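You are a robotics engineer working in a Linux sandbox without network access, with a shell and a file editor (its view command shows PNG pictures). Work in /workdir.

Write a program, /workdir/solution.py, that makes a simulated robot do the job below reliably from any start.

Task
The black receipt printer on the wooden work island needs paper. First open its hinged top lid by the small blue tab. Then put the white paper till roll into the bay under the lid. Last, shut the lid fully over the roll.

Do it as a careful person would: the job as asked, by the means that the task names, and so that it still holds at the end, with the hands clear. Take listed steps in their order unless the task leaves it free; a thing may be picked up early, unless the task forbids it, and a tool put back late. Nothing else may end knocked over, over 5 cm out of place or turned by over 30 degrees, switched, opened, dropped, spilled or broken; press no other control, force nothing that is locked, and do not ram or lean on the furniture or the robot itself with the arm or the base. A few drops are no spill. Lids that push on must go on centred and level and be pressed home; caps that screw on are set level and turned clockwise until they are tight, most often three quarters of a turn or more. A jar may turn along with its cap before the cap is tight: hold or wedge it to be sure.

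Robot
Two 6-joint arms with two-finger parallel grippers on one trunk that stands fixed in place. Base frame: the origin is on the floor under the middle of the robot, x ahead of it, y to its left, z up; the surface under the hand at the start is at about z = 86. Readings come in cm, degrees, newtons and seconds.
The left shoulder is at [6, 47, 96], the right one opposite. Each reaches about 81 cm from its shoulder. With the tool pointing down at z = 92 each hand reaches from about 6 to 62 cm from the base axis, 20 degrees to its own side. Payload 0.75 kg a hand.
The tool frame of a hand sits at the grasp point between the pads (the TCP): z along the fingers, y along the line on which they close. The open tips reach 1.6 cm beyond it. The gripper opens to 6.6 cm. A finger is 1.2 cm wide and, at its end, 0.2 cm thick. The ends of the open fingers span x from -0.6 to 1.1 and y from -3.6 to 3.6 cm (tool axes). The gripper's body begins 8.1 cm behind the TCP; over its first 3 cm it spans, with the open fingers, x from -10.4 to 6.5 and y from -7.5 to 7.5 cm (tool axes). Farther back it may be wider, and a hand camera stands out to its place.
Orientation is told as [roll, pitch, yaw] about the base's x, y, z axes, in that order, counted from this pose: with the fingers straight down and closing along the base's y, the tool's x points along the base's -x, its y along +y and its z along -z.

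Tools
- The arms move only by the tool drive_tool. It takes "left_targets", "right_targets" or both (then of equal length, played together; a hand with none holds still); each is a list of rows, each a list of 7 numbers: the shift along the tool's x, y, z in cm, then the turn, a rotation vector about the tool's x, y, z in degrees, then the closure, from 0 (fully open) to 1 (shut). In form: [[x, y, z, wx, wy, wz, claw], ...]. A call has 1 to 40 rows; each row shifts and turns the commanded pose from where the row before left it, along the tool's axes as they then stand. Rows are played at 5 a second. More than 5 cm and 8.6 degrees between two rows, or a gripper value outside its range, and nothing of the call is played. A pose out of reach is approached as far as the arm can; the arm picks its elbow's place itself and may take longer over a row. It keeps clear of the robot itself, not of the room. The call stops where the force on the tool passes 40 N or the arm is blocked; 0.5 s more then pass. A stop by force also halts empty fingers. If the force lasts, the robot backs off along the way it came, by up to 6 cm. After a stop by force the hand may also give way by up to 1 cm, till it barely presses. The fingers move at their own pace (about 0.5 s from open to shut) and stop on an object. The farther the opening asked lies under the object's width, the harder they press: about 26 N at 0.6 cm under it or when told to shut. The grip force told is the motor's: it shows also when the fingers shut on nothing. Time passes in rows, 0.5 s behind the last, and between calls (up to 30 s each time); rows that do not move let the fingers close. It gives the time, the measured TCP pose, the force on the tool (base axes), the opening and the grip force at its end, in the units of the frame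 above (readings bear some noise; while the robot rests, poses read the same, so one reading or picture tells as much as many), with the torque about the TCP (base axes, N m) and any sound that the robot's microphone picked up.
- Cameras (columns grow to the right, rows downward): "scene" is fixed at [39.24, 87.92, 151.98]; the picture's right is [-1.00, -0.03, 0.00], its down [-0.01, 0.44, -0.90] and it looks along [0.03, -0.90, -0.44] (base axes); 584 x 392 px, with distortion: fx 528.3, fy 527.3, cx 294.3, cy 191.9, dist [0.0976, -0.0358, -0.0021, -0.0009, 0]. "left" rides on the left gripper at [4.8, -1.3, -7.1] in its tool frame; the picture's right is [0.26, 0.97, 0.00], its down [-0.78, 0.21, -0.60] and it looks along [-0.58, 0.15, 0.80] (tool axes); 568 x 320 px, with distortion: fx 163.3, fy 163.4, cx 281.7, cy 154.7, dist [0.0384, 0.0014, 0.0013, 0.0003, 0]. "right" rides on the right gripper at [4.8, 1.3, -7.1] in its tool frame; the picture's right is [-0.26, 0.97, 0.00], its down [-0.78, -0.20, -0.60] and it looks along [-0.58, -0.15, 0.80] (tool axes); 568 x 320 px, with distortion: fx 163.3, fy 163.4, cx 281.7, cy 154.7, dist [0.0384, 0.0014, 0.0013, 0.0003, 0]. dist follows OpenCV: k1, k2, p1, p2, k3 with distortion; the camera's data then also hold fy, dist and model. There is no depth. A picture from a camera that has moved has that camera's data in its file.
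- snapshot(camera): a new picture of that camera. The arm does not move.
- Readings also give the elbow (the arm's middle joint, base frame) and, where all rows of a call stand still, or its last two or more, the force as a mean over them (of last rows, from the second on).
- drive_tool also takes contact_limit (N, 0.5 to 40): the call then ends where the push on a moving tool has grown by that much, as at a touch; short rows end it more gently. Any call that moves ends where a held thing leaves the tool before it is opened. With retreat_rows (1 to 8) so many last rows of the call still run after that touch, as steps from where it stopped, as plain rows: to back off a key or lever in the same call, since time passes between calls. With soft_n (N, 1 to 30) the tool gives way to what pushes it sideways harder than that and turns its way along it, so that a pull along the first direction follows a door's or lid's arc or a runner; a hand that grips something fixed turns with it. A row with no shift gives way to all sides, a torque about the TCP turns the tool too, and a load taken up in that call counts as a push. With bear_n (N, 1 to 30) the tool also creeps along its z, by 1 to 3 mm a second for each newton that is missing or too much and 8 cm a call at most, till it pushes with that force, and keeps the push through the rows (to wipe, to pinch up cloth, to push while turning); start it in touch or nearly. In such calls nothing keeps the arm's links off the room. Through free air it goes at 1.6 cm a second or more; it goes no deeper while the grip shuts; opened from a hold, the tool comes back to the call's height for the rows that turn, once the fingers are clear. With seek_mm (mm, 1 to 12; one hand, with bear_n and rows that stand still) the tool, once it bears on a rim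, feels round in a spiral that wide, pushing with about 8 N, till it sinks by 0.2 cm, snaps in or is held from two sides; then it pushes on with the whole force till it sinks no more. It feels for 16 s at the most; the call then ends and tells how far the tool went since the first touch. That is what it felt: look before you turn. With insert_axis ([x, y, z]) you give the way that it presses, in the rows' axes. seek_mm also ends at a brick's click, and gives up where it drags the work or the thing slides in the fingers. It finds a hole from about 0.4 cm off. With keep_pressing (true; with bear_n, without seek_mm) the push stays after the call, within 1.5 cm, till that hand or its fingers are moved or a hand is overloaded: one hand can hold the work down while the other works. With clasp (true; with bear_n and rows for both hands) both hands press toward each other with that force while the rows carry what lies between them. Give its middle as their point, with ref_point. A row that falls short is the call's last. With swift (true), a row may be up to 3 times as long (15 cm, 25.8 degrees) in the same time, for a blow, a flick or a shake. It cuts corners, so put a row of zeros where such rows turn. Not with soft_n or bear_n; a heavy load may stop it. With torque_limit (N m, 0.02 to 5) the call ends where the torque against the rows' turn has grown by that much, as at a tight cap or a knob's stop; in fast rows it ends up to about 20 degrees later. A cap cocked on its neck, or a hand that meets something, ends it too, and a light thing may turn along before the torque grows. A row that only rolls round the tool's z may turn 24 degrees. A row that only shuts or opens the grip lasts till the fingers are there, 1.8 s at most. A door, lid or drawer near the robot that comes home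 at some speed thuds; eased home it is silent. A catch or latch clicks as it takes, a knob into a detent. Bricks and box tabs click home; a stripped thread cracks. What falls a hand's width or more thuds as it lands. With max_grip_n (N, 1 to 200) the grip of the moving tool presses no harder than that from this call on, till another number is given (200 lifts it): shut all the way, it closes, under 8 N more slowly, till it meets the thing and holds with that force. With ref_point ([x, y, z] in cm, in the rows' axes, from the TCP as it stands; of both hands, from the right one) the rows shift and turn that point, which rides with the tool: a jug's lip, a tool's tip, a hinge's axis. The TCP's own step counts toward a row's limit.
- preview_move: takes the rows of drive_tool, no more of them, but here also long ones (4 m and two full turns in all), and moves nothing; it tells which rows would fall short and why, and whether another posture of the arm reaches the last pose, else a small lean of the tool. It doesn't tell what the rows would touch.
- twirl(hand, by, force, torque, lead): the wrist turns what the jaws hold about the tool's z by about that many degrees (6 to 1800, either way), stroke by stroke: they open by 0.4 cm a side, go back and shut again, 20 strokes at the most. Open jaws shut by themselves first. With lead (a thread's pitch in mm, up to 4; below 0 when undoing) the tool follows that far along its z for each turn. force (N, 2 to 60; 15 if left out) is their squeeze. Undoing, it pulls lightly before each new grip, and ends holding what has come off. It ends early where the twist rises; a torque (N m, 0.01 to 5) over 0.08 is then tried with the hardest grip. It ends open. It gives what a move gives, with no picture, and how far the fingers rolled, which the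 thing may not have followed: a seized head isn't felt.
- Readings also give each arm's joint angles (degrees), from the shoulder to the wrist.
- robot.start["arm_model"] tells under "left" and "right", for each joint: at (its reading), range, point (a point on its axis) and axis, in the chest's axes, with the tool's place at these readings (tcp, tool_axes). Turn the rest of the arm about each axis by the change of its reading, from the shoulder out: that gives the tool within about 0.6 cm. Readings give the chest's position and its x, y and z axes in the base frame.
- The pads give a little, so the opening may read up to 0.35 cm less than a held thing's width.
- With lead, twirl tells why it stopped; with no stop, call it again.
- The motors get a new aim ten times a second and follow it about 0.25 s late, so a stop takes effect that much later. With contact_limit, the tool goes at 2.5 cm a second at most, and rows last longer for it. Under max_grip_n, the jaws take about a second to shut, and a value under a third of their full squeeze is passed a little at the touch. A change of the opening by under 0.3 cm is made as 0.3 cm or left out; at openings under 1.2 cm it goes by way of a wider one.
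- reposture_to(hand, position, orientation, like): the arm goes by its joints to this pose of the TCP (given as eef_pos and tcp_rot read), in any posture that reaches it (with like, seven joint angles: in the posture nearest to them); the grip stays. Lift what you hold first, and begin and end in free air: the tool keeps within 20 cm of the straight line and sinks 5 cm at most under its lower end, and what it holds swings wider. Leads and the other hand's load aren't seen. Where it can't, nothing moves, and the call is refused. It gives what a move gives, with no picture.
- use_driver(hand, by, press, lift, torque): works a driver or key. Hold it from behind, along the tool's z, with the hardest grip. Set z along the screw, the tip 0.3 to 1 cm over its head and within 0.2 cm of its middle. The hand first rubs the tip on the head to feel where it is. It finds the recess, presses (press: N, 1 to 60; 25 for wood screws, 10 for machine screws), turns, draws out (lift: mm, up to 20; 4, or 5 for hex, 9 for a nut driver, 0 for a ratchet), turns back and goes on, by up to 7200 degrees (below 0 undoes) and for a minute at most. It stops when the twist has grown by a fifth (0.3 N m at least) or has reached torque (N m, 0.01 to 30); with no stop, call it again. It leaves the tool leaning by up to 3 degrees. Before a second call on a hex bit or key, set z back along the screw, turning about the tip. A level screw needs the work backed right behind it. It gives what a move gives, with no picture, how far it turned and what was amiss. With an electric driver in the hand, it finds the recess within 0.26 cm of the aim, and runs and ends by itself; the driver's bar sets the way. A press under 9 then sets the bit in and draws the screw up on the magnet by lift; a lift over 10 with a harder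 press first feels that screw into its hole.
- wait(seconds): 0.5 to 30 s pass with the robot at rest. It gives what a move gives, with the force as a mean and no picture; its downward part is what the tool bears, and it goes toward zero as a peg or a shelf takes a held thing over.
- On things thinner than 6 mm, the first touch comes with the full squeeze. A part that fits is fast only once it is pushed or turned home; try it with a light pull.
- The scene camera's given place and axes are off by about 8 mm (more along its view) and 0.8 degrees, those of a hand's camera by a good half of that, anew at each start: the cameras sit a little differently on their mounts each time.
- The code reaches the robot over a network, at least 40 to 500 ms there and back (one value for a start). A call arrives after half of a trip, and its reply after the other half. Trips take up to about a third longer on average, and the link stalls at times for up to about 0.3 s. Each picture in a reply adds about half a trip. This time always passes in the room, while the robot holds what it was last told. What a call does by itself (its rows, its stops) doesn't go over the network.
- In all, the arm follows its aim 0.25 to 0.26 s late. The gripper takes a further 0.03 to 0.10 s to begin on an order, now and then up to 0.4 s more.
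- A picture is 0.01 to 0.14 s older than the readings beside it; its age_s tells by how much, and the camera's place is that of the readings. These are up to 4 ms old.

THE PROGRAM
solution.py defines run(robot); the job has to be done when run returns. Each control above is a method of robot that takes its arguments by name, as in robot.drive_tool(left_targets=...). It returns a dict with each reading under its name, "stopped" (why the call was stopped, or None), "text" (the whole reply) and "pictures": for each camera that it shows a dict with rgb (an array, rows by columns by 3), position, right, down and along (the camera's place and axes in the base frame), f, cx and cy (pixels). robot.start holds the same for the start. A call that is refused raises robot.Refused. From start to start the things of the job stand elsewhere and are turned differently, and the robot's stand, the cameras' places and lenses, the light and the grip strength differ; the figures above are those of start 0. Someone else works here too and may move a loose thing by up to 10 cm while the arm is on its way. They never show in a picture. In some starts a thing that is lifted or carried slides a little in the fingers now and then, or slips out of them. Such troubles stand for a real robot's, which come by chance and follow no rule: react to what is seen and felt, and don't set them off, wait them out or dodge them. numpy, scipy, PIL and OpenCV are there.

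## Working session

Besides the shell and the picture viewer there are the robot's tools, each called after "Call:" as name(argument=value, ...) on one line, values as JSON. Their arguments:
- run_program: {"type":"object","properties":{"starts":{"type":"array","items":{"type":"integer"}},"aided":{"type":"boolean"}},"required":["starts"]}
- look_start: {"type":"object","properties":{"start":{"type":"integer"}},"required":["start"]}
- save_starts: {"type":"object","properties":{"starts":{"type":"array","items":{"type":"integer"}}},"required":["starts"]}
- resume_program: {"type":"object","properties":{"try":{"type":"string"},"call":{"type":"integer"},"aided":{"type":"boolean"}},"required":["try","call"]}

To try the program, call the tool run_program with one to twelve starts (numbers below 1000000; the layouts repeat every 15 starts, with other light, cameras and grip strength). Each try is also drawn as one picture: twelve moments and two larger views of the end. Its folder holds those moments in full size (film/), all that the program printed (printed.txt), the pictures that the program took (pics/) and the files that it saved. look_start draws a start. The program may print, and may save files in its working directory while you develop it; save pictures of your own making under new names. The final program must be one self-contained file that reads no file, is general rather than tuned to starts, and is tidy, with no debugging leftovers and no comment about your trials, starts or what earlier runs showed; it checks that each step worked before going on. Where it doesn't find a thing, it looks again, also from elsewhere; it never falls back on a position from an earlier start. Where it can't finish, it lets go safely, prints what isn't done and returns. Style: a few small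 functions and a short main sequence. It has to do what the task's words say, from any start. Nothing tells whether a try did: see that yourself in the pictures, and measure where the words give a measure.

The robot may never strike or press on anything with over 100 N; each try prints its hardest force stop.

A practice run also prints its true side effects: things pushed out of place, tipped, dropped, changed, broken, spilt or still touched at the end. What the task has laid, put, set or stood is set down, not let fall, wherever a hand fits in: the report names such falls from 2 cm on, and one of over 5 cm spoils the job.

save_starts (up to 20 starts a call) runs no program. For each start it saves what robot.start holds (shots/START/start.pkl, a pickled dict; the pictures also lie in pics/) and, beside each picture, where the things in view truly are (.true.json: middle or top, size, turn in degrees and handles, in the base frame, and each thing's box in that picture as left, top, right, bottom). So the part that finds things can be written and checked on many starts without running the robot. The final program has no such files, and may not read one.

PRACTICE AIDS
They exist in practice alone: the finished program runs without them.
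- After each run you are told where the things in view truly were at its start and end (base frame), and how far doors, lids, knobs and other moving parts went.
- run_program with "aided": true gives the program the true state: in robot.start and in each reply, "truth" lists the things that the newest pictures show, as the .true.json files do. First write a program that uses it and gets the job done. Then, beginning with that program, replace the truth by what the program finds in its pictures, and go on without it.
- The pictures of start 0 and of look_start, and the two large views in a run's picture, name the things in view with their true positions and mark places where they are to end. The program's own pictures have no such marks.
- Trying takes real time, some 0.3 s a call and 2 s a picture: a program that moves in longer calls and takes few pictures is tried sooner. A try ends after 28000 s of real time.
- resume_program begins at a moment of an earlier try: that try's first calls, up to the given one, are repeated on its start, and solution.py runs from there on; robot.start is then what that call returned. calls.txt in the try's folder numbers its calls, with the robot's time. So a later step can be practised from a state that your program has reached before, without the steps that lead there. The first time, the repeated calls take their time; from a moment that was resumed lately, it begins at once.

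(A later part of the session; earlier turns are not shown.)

Call:
resume_program(try="028_start1069", call=90, aided=true)

```text
start 1069: the program ran to its end; ended at 178 s after 0 calls; force stops 0; side effects: receipt printer is still touched; picture: runs/030_start1069/film.png
truly, at the start (base frame, cm): receipt printer lid middle [57.6, 5.9, 95.5], turned to -0.0 degrees (shut 0.0, open 95.0); till roll middle [53.4, -22.7, 88.8], turned -15.0 degrees
truly, at the end (base frame, cm): receipt printer lid middle [66.0, 5.8, 103.2], turned to 93.3 degrees (shut 0.0, open 95.0); till roll middle [58.1, 5.1, 90.3], turned 26.0 degrees; receipt printer middle [51.2, 4.0, 90.4], turned -91.0 degrees; receipt print button middle [55.3, -2.6, 91.9], slid to -0.0 (shut 0.0, open 0.3); clutch bag middle [72.0, -15.0, 88.0], turned 90.0 degrees; leather patch middle [84.0, 15.0, 86.3], turned 90.0 degrees; stamp guide middle [80.0, 30.5, 91.0], turned 180.0 degrees; maker stamp middle [80.0, 32.0, 96.6], slid to -0.0 (shut 0.0, open 1.6); suede clutch middle [90.0, -15.0, 88.0], turned 90.0 degrees
truly, parts that move: receipt printer lid turns from 0 (shut) to 95 (open) degrees: -0 at the start, -0 to 93.3 on the way, 93.3 at the end; receipt print button slides from 0 (shut) to 3 (open) mm: -0 at the start, -0 to -0 on the way, -0 at the end; maker stamp slides from 0 (shut) to 16 (open) mm: -0 at the start, -0 to -0 on the way, -0 at the end
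t: 178.3
left_eef_pos: [57.01, 4.84, 93.52]
left_tcp_rot: [4.0, -34.3, -40.5]
left_wrist_force: [-8.1, 6.5, -2.5]
left_mean force: [-4.69, 3.63, -1.14]
left_wrist_torque: [-0.09, -0.23, 0.02]
left_opening: 6.55
left_grasp_force: 0.1
left_joint angles: [40.9, 44.0, 0.0, 52.6, -5.6, 49.3, 3.9]
left_elbow: [25.0, 30.61, 113.39]
left hand out of reach, approached as far as the arm can: row 1 (row 1: the arm can't take that pose from this posture; short by 0.0 cm and 3.0 degrees)
right_eef_pos: [30.13, -46.97, 115.57]
right_tcp_rot: [0.0, 1.1, 0.0]
right_wrist_force: [2.6, 0.5, 0.4]
right_mean force: [2.25, -0.14, 0.72]
right_wrist_torque: [0.03, -0.02, -0.02]
right_opening: 6.6
right_grasp_force: 0.1
right_joint angles: [0.0, -18.8, 0.0, 90.9, 0.0, 109.0, -0.1]
right_elbow: [1.99, -46.99, 126.29]
left joints allow a turn about the tool's z of: [180.0, -170.0]
chest position: [0.0, -0.01, 96.0]
chest axes: [[1.0, 0.0, 0.0], [0.0, 1.0, 0.0001], [0.0, -0.0001, 1.0]]
```

```bash
cd /workdir && cp tmp/final_v1.py solution.py && cmp solution.py runs/028_start1069/solution.py && echo restored
```

```text
restored
```

Call:
run_program(starts=[2007,2023,2039,2055,2071,2087,2103,2119,2135,2151,2167,2183], aided=false)

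```text
start 2007: the program ran to its end; ended at 196 s after 109 calls; force stops 0; side effects: none; picture: runs/031_start2007/film.png
truly, at the start (base frame, cm): receipt printer lid middle [62.6, 10.9, 95.5], turned to -0.0 degrees (shut 0.0, open 95.0); till roll middle [53.5, -22.0, 88.8], turned 86.0 degrees
truly, at the end (base frame, cm): receipt printer lid middle [62.6, 11.0, 95.5], turned to -0.0 degrees (shut 0.0, open 95.0); till roll middle [63.0, 9.9, 90.3], turned 112.0 degrees; receipt roll bay top [63.0, 11.0, 87.5], turned -92.0 degrees
truly, parts that move: receipt printer lid turns from 0 (shut) to 95 (open) degrees: -0 at the start, -0 to 92.8 on the way, -0 at the end; receipt print button slides from 0 (shut) to 3 (open) mm: -0 at the start, -0 to -0 on the way, -0 at the end; maker stamp slides from 0 (shut) to 16 (open) mm: -0 at the start, -0 to -0 on the way, -0 at the end
load_roll: the roll is not where it was
The roll is in the bay and the lid is shut.

start 2023: the program ran to its end; ended at 189 s after 84 calls; force stops 0; side effects: none; picture: runs/031_start2023/film.png
truly, at the start (base frame, cm): receipt printer lid middle [57.6, 5.9, 95.5], turned to -0.0 degrees (shut 0.0, open 95.0); till roll middle [38.1, -11.4, 88.8], turned 3.0 degrees
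truly, at the end (base frame, cm): receipt printer lid middle [57.4, 6.0, 95.5], turned to -0.0 degrees (shut 0.0, open 95.0); till roll middle [58.3, 4.9, 90.3], turned 30.0 degrees; receipt roll bay top [57.8, 6.0, 87.5], turned -91.0 degrees
truly, parts that move: receipt printer lid turns from 0 (shut) to 95 (open) degrees: -0 at the start, -0 to 94.8 on the way, -0 at the end; receipt print button slides from 0 (shut) to 3 (open) mm: -0 at the start, -0 to -0 on the way, -0 at the end; maker stamp slides from 0 (shut) to 16 (open) mm: -0 at the start, -0 to -0 on the way, -0 at the end
load_roll: the roll is not where it was
The roll is in the bay and the lid is shut.

start 2039: the program ran to its end; ended at 203 s after 97 calls; force stops 0; side effects: none; picture: runs/031_start2039/film.png
truly, at the start (base frame, cm): receipt printer lid middle [57.6, 5.9, 95.5], turned to -0.0 degrees (shut 0.0, open 95.0); till roll middle [37.8, -17.6, 88.8], turned 13.0 degrees
truly, at the end (base frame, cm): receipt printer lid middle [57.6, 6.0, 95.5], turned to -0.0 degrees (shut 0.0, open 95.0); till roll middle [57.7, 4.9, 90.3], turned 37.0 degrees; receipt roll bay top [58.0, 6.0, 87.5], turned -91.0 degrees
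truly, parts that move: receipt printer lid turns from 0 (shut) to 95 (open) degrees: -0 at the start, -0 to 94.4 on the way, -0 at the end; receipt print button slides from 0 (shut) to 3 (open) mm: -0 at the start, -0 to -0 on the way, -0 at the end; maker stamp slides from 0 (shut) to 16 (open) mm: -0 at the start, -0 to -0 on the way, -0 at the end
The roll is in the bay and the lid is shut.

start 2055: the program ran to its end; ended at 271 s after 134 calls; force stops 0; side effects: none; picture: runs/031_start2055/film.png
truly, at the start (base frame, cm): receipt printer lid middle [57.6, 0.9, 95.5], turned to -0.0 degrees (shut 0.0, open 95.0); till roll middle [52.1, -17.6, 88.8], turned 99.0 degrees
truly, at the end (base frame, cm): receipt printer lid middle [57.6, 1.1, 95.5], turned to -0.0 degrees (shut 0.0, open 95.0); till roll middle [58.1, -0.1, 90.3], turned 140.0 degrees; receipt roll bay top [58.0, 1.1, 87.5], turned -92.0 degrees
truly, parts that move: receipt printer lid turns from 0 (shut) to 95 (open) degrees: -0 at the start, -0 to 95 on the way, -0 at the end; receipt print button slides from 0 (shut) to 3 (open) mm: -0 at the start, -0 to -0 on the way, -0 at the end; maker stamp slides from 0 (shut) to 16 (open) mm: -0 at the start, -0 to -0 on the way, -0 at the end
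load_roll: the roll is not where it was
load_roll: the left arm stopped: stopped in row 6 (left hand): the held thing left the tool; the commanded pose is now the measured one
The roll is in the bay and the lid is shut.

start 2071: the program ran to its end; ended at 205 s after 97 calls; force stops 0; side effects: none; picture: runs/031_start2071/film.png
truly, at the start (base frame, cm): receipt printer lid middle [57.6, 5.9, 95.5], turned to -0.0 degrees (shut 0.0, open 95.0); till roll middle [46.8, -20.0, 88.8], turned -84.0 degrees
truly, at the end (base frame, cm): receipt printer lid middle [57.5, 5.9, 95.5], turned to -0.0 degrees (shut 0.0, open 95.0); till roll middle [58.2, 4.6, 90.3], turned -52.0 degrees; receipt roll bay top [57.9, 5.9, 87.5], turned -90.0 degrees
truly, parts that move: receipt printer lid turns from 0 (shut) to 95 (open) degrees: -0 at the start, -0 to 93.3 on the way, -0 at the end; receipt print button slides from 0 (shut) to 3 (open) mm: -0 at the start, -0 to -0 on the way, -0 at the end; maker stamp slides from 0 (shut) to 16 (open) mm: -0 at the start, -0 to -0 on the way, -0 at the end
The roll is in the bay and the lid is shut.

start 2087: the program ran to its end; ended at 235 s after 123 calls; force stops 0; side effects: none; picture: runs/031_start2087/film.png
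truly, at the start (base frame, cm): receipt printer lid middle [57.6, 5.9, 95.5], turned to -0.0 degrees (shut 0.0, open 95.0); till roll middle [51.4, -23.6, 88.8], turned 62.0 degrees
truly, at the end (base frame, cm): receipt printer lid middle [57.6, 6.0, 95.5], turned to -0.0 degrees (shut 0.0, open 95.0); till roll middle [57.9, 4.9, 90.3], turned 102.0 degrees; receipt roll bay top [58.0, 6.0, 87.5], turned -92.0 degrees
truly, parts that move: receipt printer lid turns from 0 (shut) to 95 (open) degrees: -0 at the start, -0 to 94.8 on the way, -0 at the end; receipt print button slides from 0 (shut) to 3 (open) mm: -0 at the start, -0 to -0 on the way, -0 at the end; maker stamp slides from 0 (shut) to 16 (open) mm: -0 at the start, -0 to -0 on the way, -0 at the end
load_roll: the roll is not where it was
The roll is in the bay and the lid is shut.

start 2103: the program ran to its end; ended at 177 s after 79 calls; force stops 0; side effects: none; picture: runs/031_start2103/film.png
truly, at the start (base frame, cm): receipt printer lid middle [57.6, 5.9, 95.5], turned to -0.0 degrees (shut 0.0, open 95.0); till roll middle [39.3, -12.2, 88.8], turned 127.0 degrees
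truly, at the end (base frame, cm): receipt printer lid middle [57.6, 6.0, 95.5], turned to -0.0 degrees (shut 0.0, open 95.0); till roll middle [57.5, 4.7, 90.3], turned 148.0 degrees; receipt roll bay top [58.0, 6.0, 87.5], turned -91.0 degrees
truly, parts that move: receipt printer lid turns from 0 (shut) to 95 (open) degrees: -0 at the start, -0 to 93.4 on the way, -0 at the end; receipt print button slides from 0 (shut) to 3 (open) mm: -0 at the start, -0 to -0 on the way, -0 at the end; maker stamp slides from 0 (shut) to 16 (open) mm: -0 at the start, -0 to -0 on the way, -0 at the end
The roll is in the bay and the lid is shut.

start 2119: the program ran to its end; ended at 198 s after 100 calls; force stops 0; side effects: none; picture: runs/031_start2119/film.png
truly, at the start (base frame, cm): receipt printer lid middle [57.6, 5.9, 95.5], turned to -0.0 degrees (shut 0.0, open 95.0); till roll middle [53.4, -22.7, 88.8], turned -15.0 degrees
truly, at the end (base frame, cm): receipt printer lid middle [57.6, 6.0, 95.5], turned to -0.0 degrees (shut 0.0, open 95.0); till roll middle [57.6, 4.8, 90.3], turned 25.0 degrees; receipt roll bay top [58.0, 6.0, 87.5], turned -91.0 degrees
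truly, parts that move: receipt printer lid turns from 0 (shut) to 95 (open) degrees: -0 at the start, -0 to 93.1 on the way, -0 at the end; receipt print button slides from 0 (shut) to 3 (open) mm: -0 at the start, -0 to -0 on the way, -0 at the end; maker stamp slides from 0 (shut) to 16 (open) mm: -0 at the start, -0 to -0 on the way, -0 at the end
The roll is in the bay and the lid is shut.

start 2135: the program ran to its end; ended at 213 s after 102 calls; force stops 0; side effects: none; picture: runs/031_start2135/film.png
truly, at the start (base frame, cm): receipt printer lid middle [62.6, 5.9, 95.5], turned to -0.0 degrees (shut 0.0, open 95.0); till roll middle [47.8, -19.8, 88.8], turned 70.0 degrees
truly, at the end (base frame, cm): receipt printer lid middle [62.7, 5.9, 95.5], turned to -0.0 degrees (shut 0.0, open 95.0); till roll middle [63.5, 4.6, 90.3], turned 89.0 degrees; receipt roll bay top [63.2, 5.9, 87.5], turned -92.0 degrees
truly, parts that move: receipt printer lid turns from 0 (shut) to 95 (open) degrees: -0 at the start, -0 to 95 on the way, -0 at the end; receipt print button slides from 0 (shut) to 3 (open) mm: -0 at the start, -0 to -0 on the way, -0 at the end; maker stamp slides from 0 (shut) to 16 (open) mm: -0 at the start, -0 to -0 on the way, -0 at the end
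load_roll: the roll is not where it was
The roll is in the bay and the lid is shut.

start 2151: the program ran to its end; ended at 250 s after 124 calls; force stops 0; side effects: none; picture: runs/031_start2151/film.png
truly, at the start (base frame, cm): receipt printer lid middle [57.6, 10.9, 95.5], turned to -0.0 degrees (shut 0.0, open 95.0); till roll middle [42.9, -11.6, 88.8], turned -151.0 degrees; receipt printer middle [51.2, 8.9, 90.4], turned -90.0 degrees; receipt print button middle [55.4, 2.3, 91.9], slid to -0.0 (shut 0.0, open 0.3)
truly, at the end (base frame, cm): receipt printer lid middle [57.6, 11.0, 95.5], turned to -0.0 degrees (shut 0.0, open 95.0); till roll middle [58.3, 9.8, 90.5], turned -129.0 degrees; receipt roll bay top [58.0, 11.0, 87.5], turned -91.0 degrees
truly, parts that move: receipt printer lid turns from 0 (shut) to 95 (open) degrees: -0 at the start, -0 to 93.6 on the way, -0 at the end; receipt print button slides from 0 (shut) to 3 (open) mm: -0 at the start, -0 to -0 on the way, -0 at the end; maker stamp slides from 0 (shut) to 16 (open) mm: -0 at the start, -0 to -0 on the way, -0 at the end
load_roll: the roll is not where it was
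load_roll: the left arm stopped: stopped in row 10 (left hand): the held thing left the tool; the commanded pose is now the measured one
The roll is in the bay and the lid is shut.

start 2167: the program ran to its end; ended at 174 s after 94 calls; force stops 0; side effects: none; picture: runs/031_start2167/film.png
truly, at the start (base frame, cm): receipt printer lid middle [57.6, 10.9, 95.5], turned to -0.0 degrees (shut 0.0, open 95.0); till roll middle [51.0, -11.9, 88.8], turned 48.0 degrees; receipt roll bay top [58.0, 10.9, 87.5], turned -90.0 degrees
truly, at the end (base frame, cm): receipt printer lid middle [57.6, 10.9, 95.5], turned to -0.0 degrees (shut 0.0, open 95.0); till roll middle [57.5, 9.8, 90.3], turned 79.0 degrees; receipt roll bay top [58.0, 10.9, 87.5], turned -91.0 degrees
truly, parts that move: receipt printer lid turns from 0 (shut) to 95 (open) degrees: -0 at the start, -0 to 93.4 on the way, -0 at the end; receipt print button slides from 0 (shut) to 3 (open) mm: -0 at the start, -0 to -0 on the way, -0 at the end; maker stamp slides from 0 (shut) to 16 (open) mm: -0 at the start, -0 to -0 on the way, -0 at the end
The roll is in the bay and the lid is shut.

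start 2183: the program ran to its end; ended at 183 s after 91 calls; force stops 0; side effects: none; picture: runs/031_start2183/film.png
truly, at the start (base frame, cm): receipt printer lid middle [57.6, 5.9, 95.5], turned to -0.0 degrees (shut 0.0, open 95.0); till roll middle [38.8, -22.9, 88.8], turned 38.0 degrees
truly, at the end (base frame, cm): receipt printer lid middle [57.6, 5.9, 95.5], turned to -0.0 degrees (shut 0.0, open 95.0); till roll middle [57.6, 5.0, 90.3], turned 66.0 degrees; receipt roll bay top [58.0, 5.9, 87.5], turned -91.0 degrees
truly, parts that move: receipt printer lid turns from 0 (shut) to 95 (open) degrees: -0 at the start, -0 to 93.5 on the way, -0 at the end; receipt print button slides from 0 (shut) to 3 (open) mm: -0 at the start, -0 to -0 on the way, -0 at the end; maker stamp slides from 0 (shut) to 16 (open) mm: -0 at the start, -0 to -0 on the way, -0 at the end
The roll is in the bay and the lid is shut.
```

```bash
cd /workdir && cmp solution.py runs/031_start2151/solution.py && cmp solution.py runs/028_start1005/solution.py && echo "same as tested" && python3 -m py_compile solution.py && rm -rf __pycache__; grep -c "" solution.py; grep -n "truth\|pickle\|open(" solution.py; for d in runs/028_* runs/031_*; do echo "$d: $(cut -c1-60 $d/printed.txt | tr '\n' '|')"; done; echo; echo "moved: $(grep -l 'not where it was' runs/028_*/printed.txt runs/031_*/printed.txt | wc -l)  slips: $(grep -l 'left the tool\|slipped' runs/028_*/printed.txt runs/031_*/printed.txt | wc -l)"
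```

```text
same as tested
960
runs/028_start1005: The roll is in the bay and the lid is shut.|
runs/028_start1021: The roll is in the bay and the lid is shut.|
runs/028_start1037: The roll is in the bay and the lid is shut.|
runs/028_start1053: The roll is in the bay and the lid is shut.|
runs/028_start1069: load_roll: the roll is not where it was|load_roll: the left arm stopped: out of reach|The roll is in the bay and the lid is shut.|
runs/028_start1085: The roll is in the bay and the lid is shut.|
runs/028_start1101: load_roll: the roll is not where it was|The roll is in the bay and the lid is shut.|
runs/028_start1117: load_roll: the roll is not where it was|The roll is in the bay and the lid is shut.|
runs/028_start1133: load_roll: the roll is not where it was|The roll is in the bay and the lid is shut.|
runs/028_start1149: load_roll: the left arm stopped: stopped in row 6 (left hand|The roll is in the bay and the lid is shut.|
runs/028_start1165: The roll is in the bay and the lid is shut.|
runs/028_start1181: load_roll: the roll is not where it was|The roll is in the bay and the lid is shut.|
runs/031_start2007: load_roll: the roll is not where it was|The roll is in the bay and the lid is shut.|
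runs/031_start2023: load_roll: the roll is not where it was|The roll is in the bay and the lid is shut.|
runs/031_start2039: The roll is in the bay and the lid is shut.|
runs/031_start2055: load_roll: the roll is not where it was|load_roll: the left arm stopped: stopped in row 6 (left hand|The roll is in the bay and the lid is shut.|
runs/031_start2071: The roll is in the bay and the lid is shut.|
runs/031_start2087: load_roll: the roll is not where it was|The roll is in the bay and the lid is shut.|
runs/031_start2103: The roll is in the bay and the lid is shut.|
runs/031_start2119: The roll is in the bay and the lid is shut.|
runs/031_start2135: load_roll: the roll is not where it was|The roll is in the bay and the lid is shut.|
runs/031_start2151: load_roll: the roll is not where it was|load_roll: the left arm stopped: stopped in row 10 (left han|The roll is in the bay and the lid is shut.|
runs/031_start2167: The roll is in the bay and the lid is shut.|
runs/031_start2183: The roll is in the bay and the lid is shut.|

moved: 11  slips: 3
```

View /workdir/runs/031_start2151/film.png

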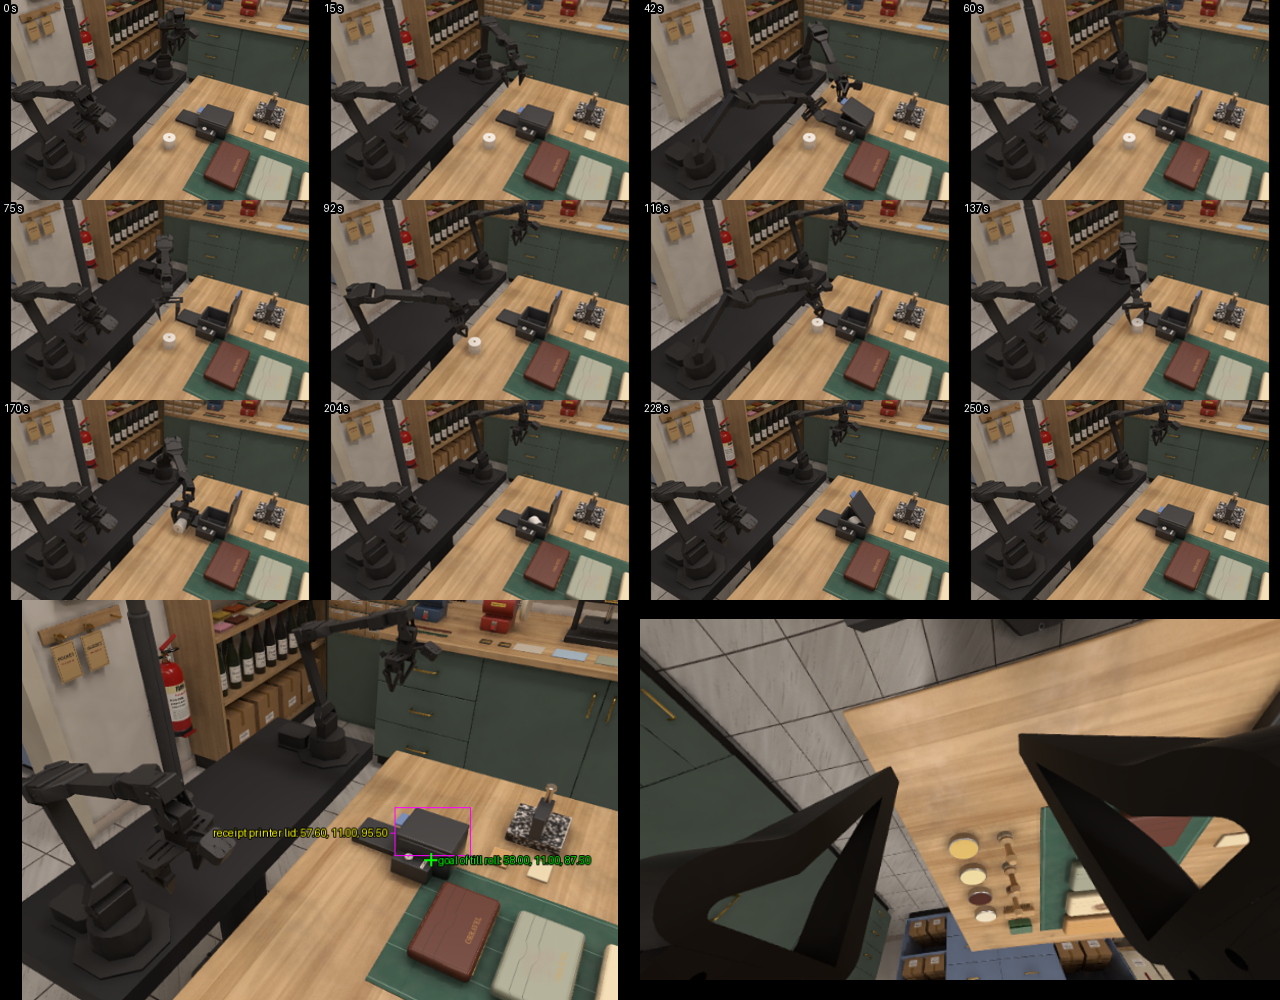

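View /workdir/runs/031_start2055/film.png

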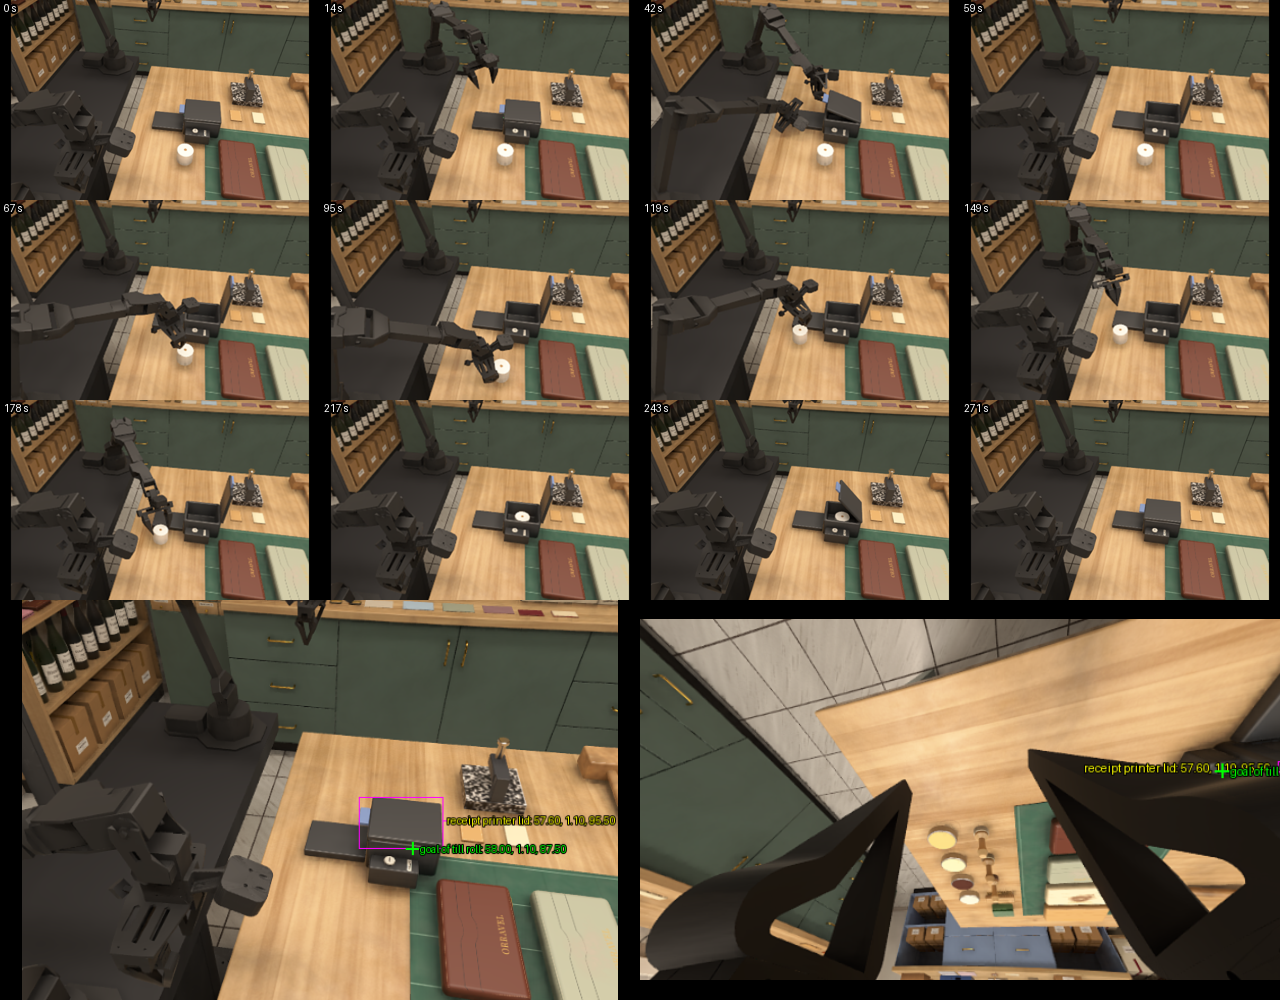

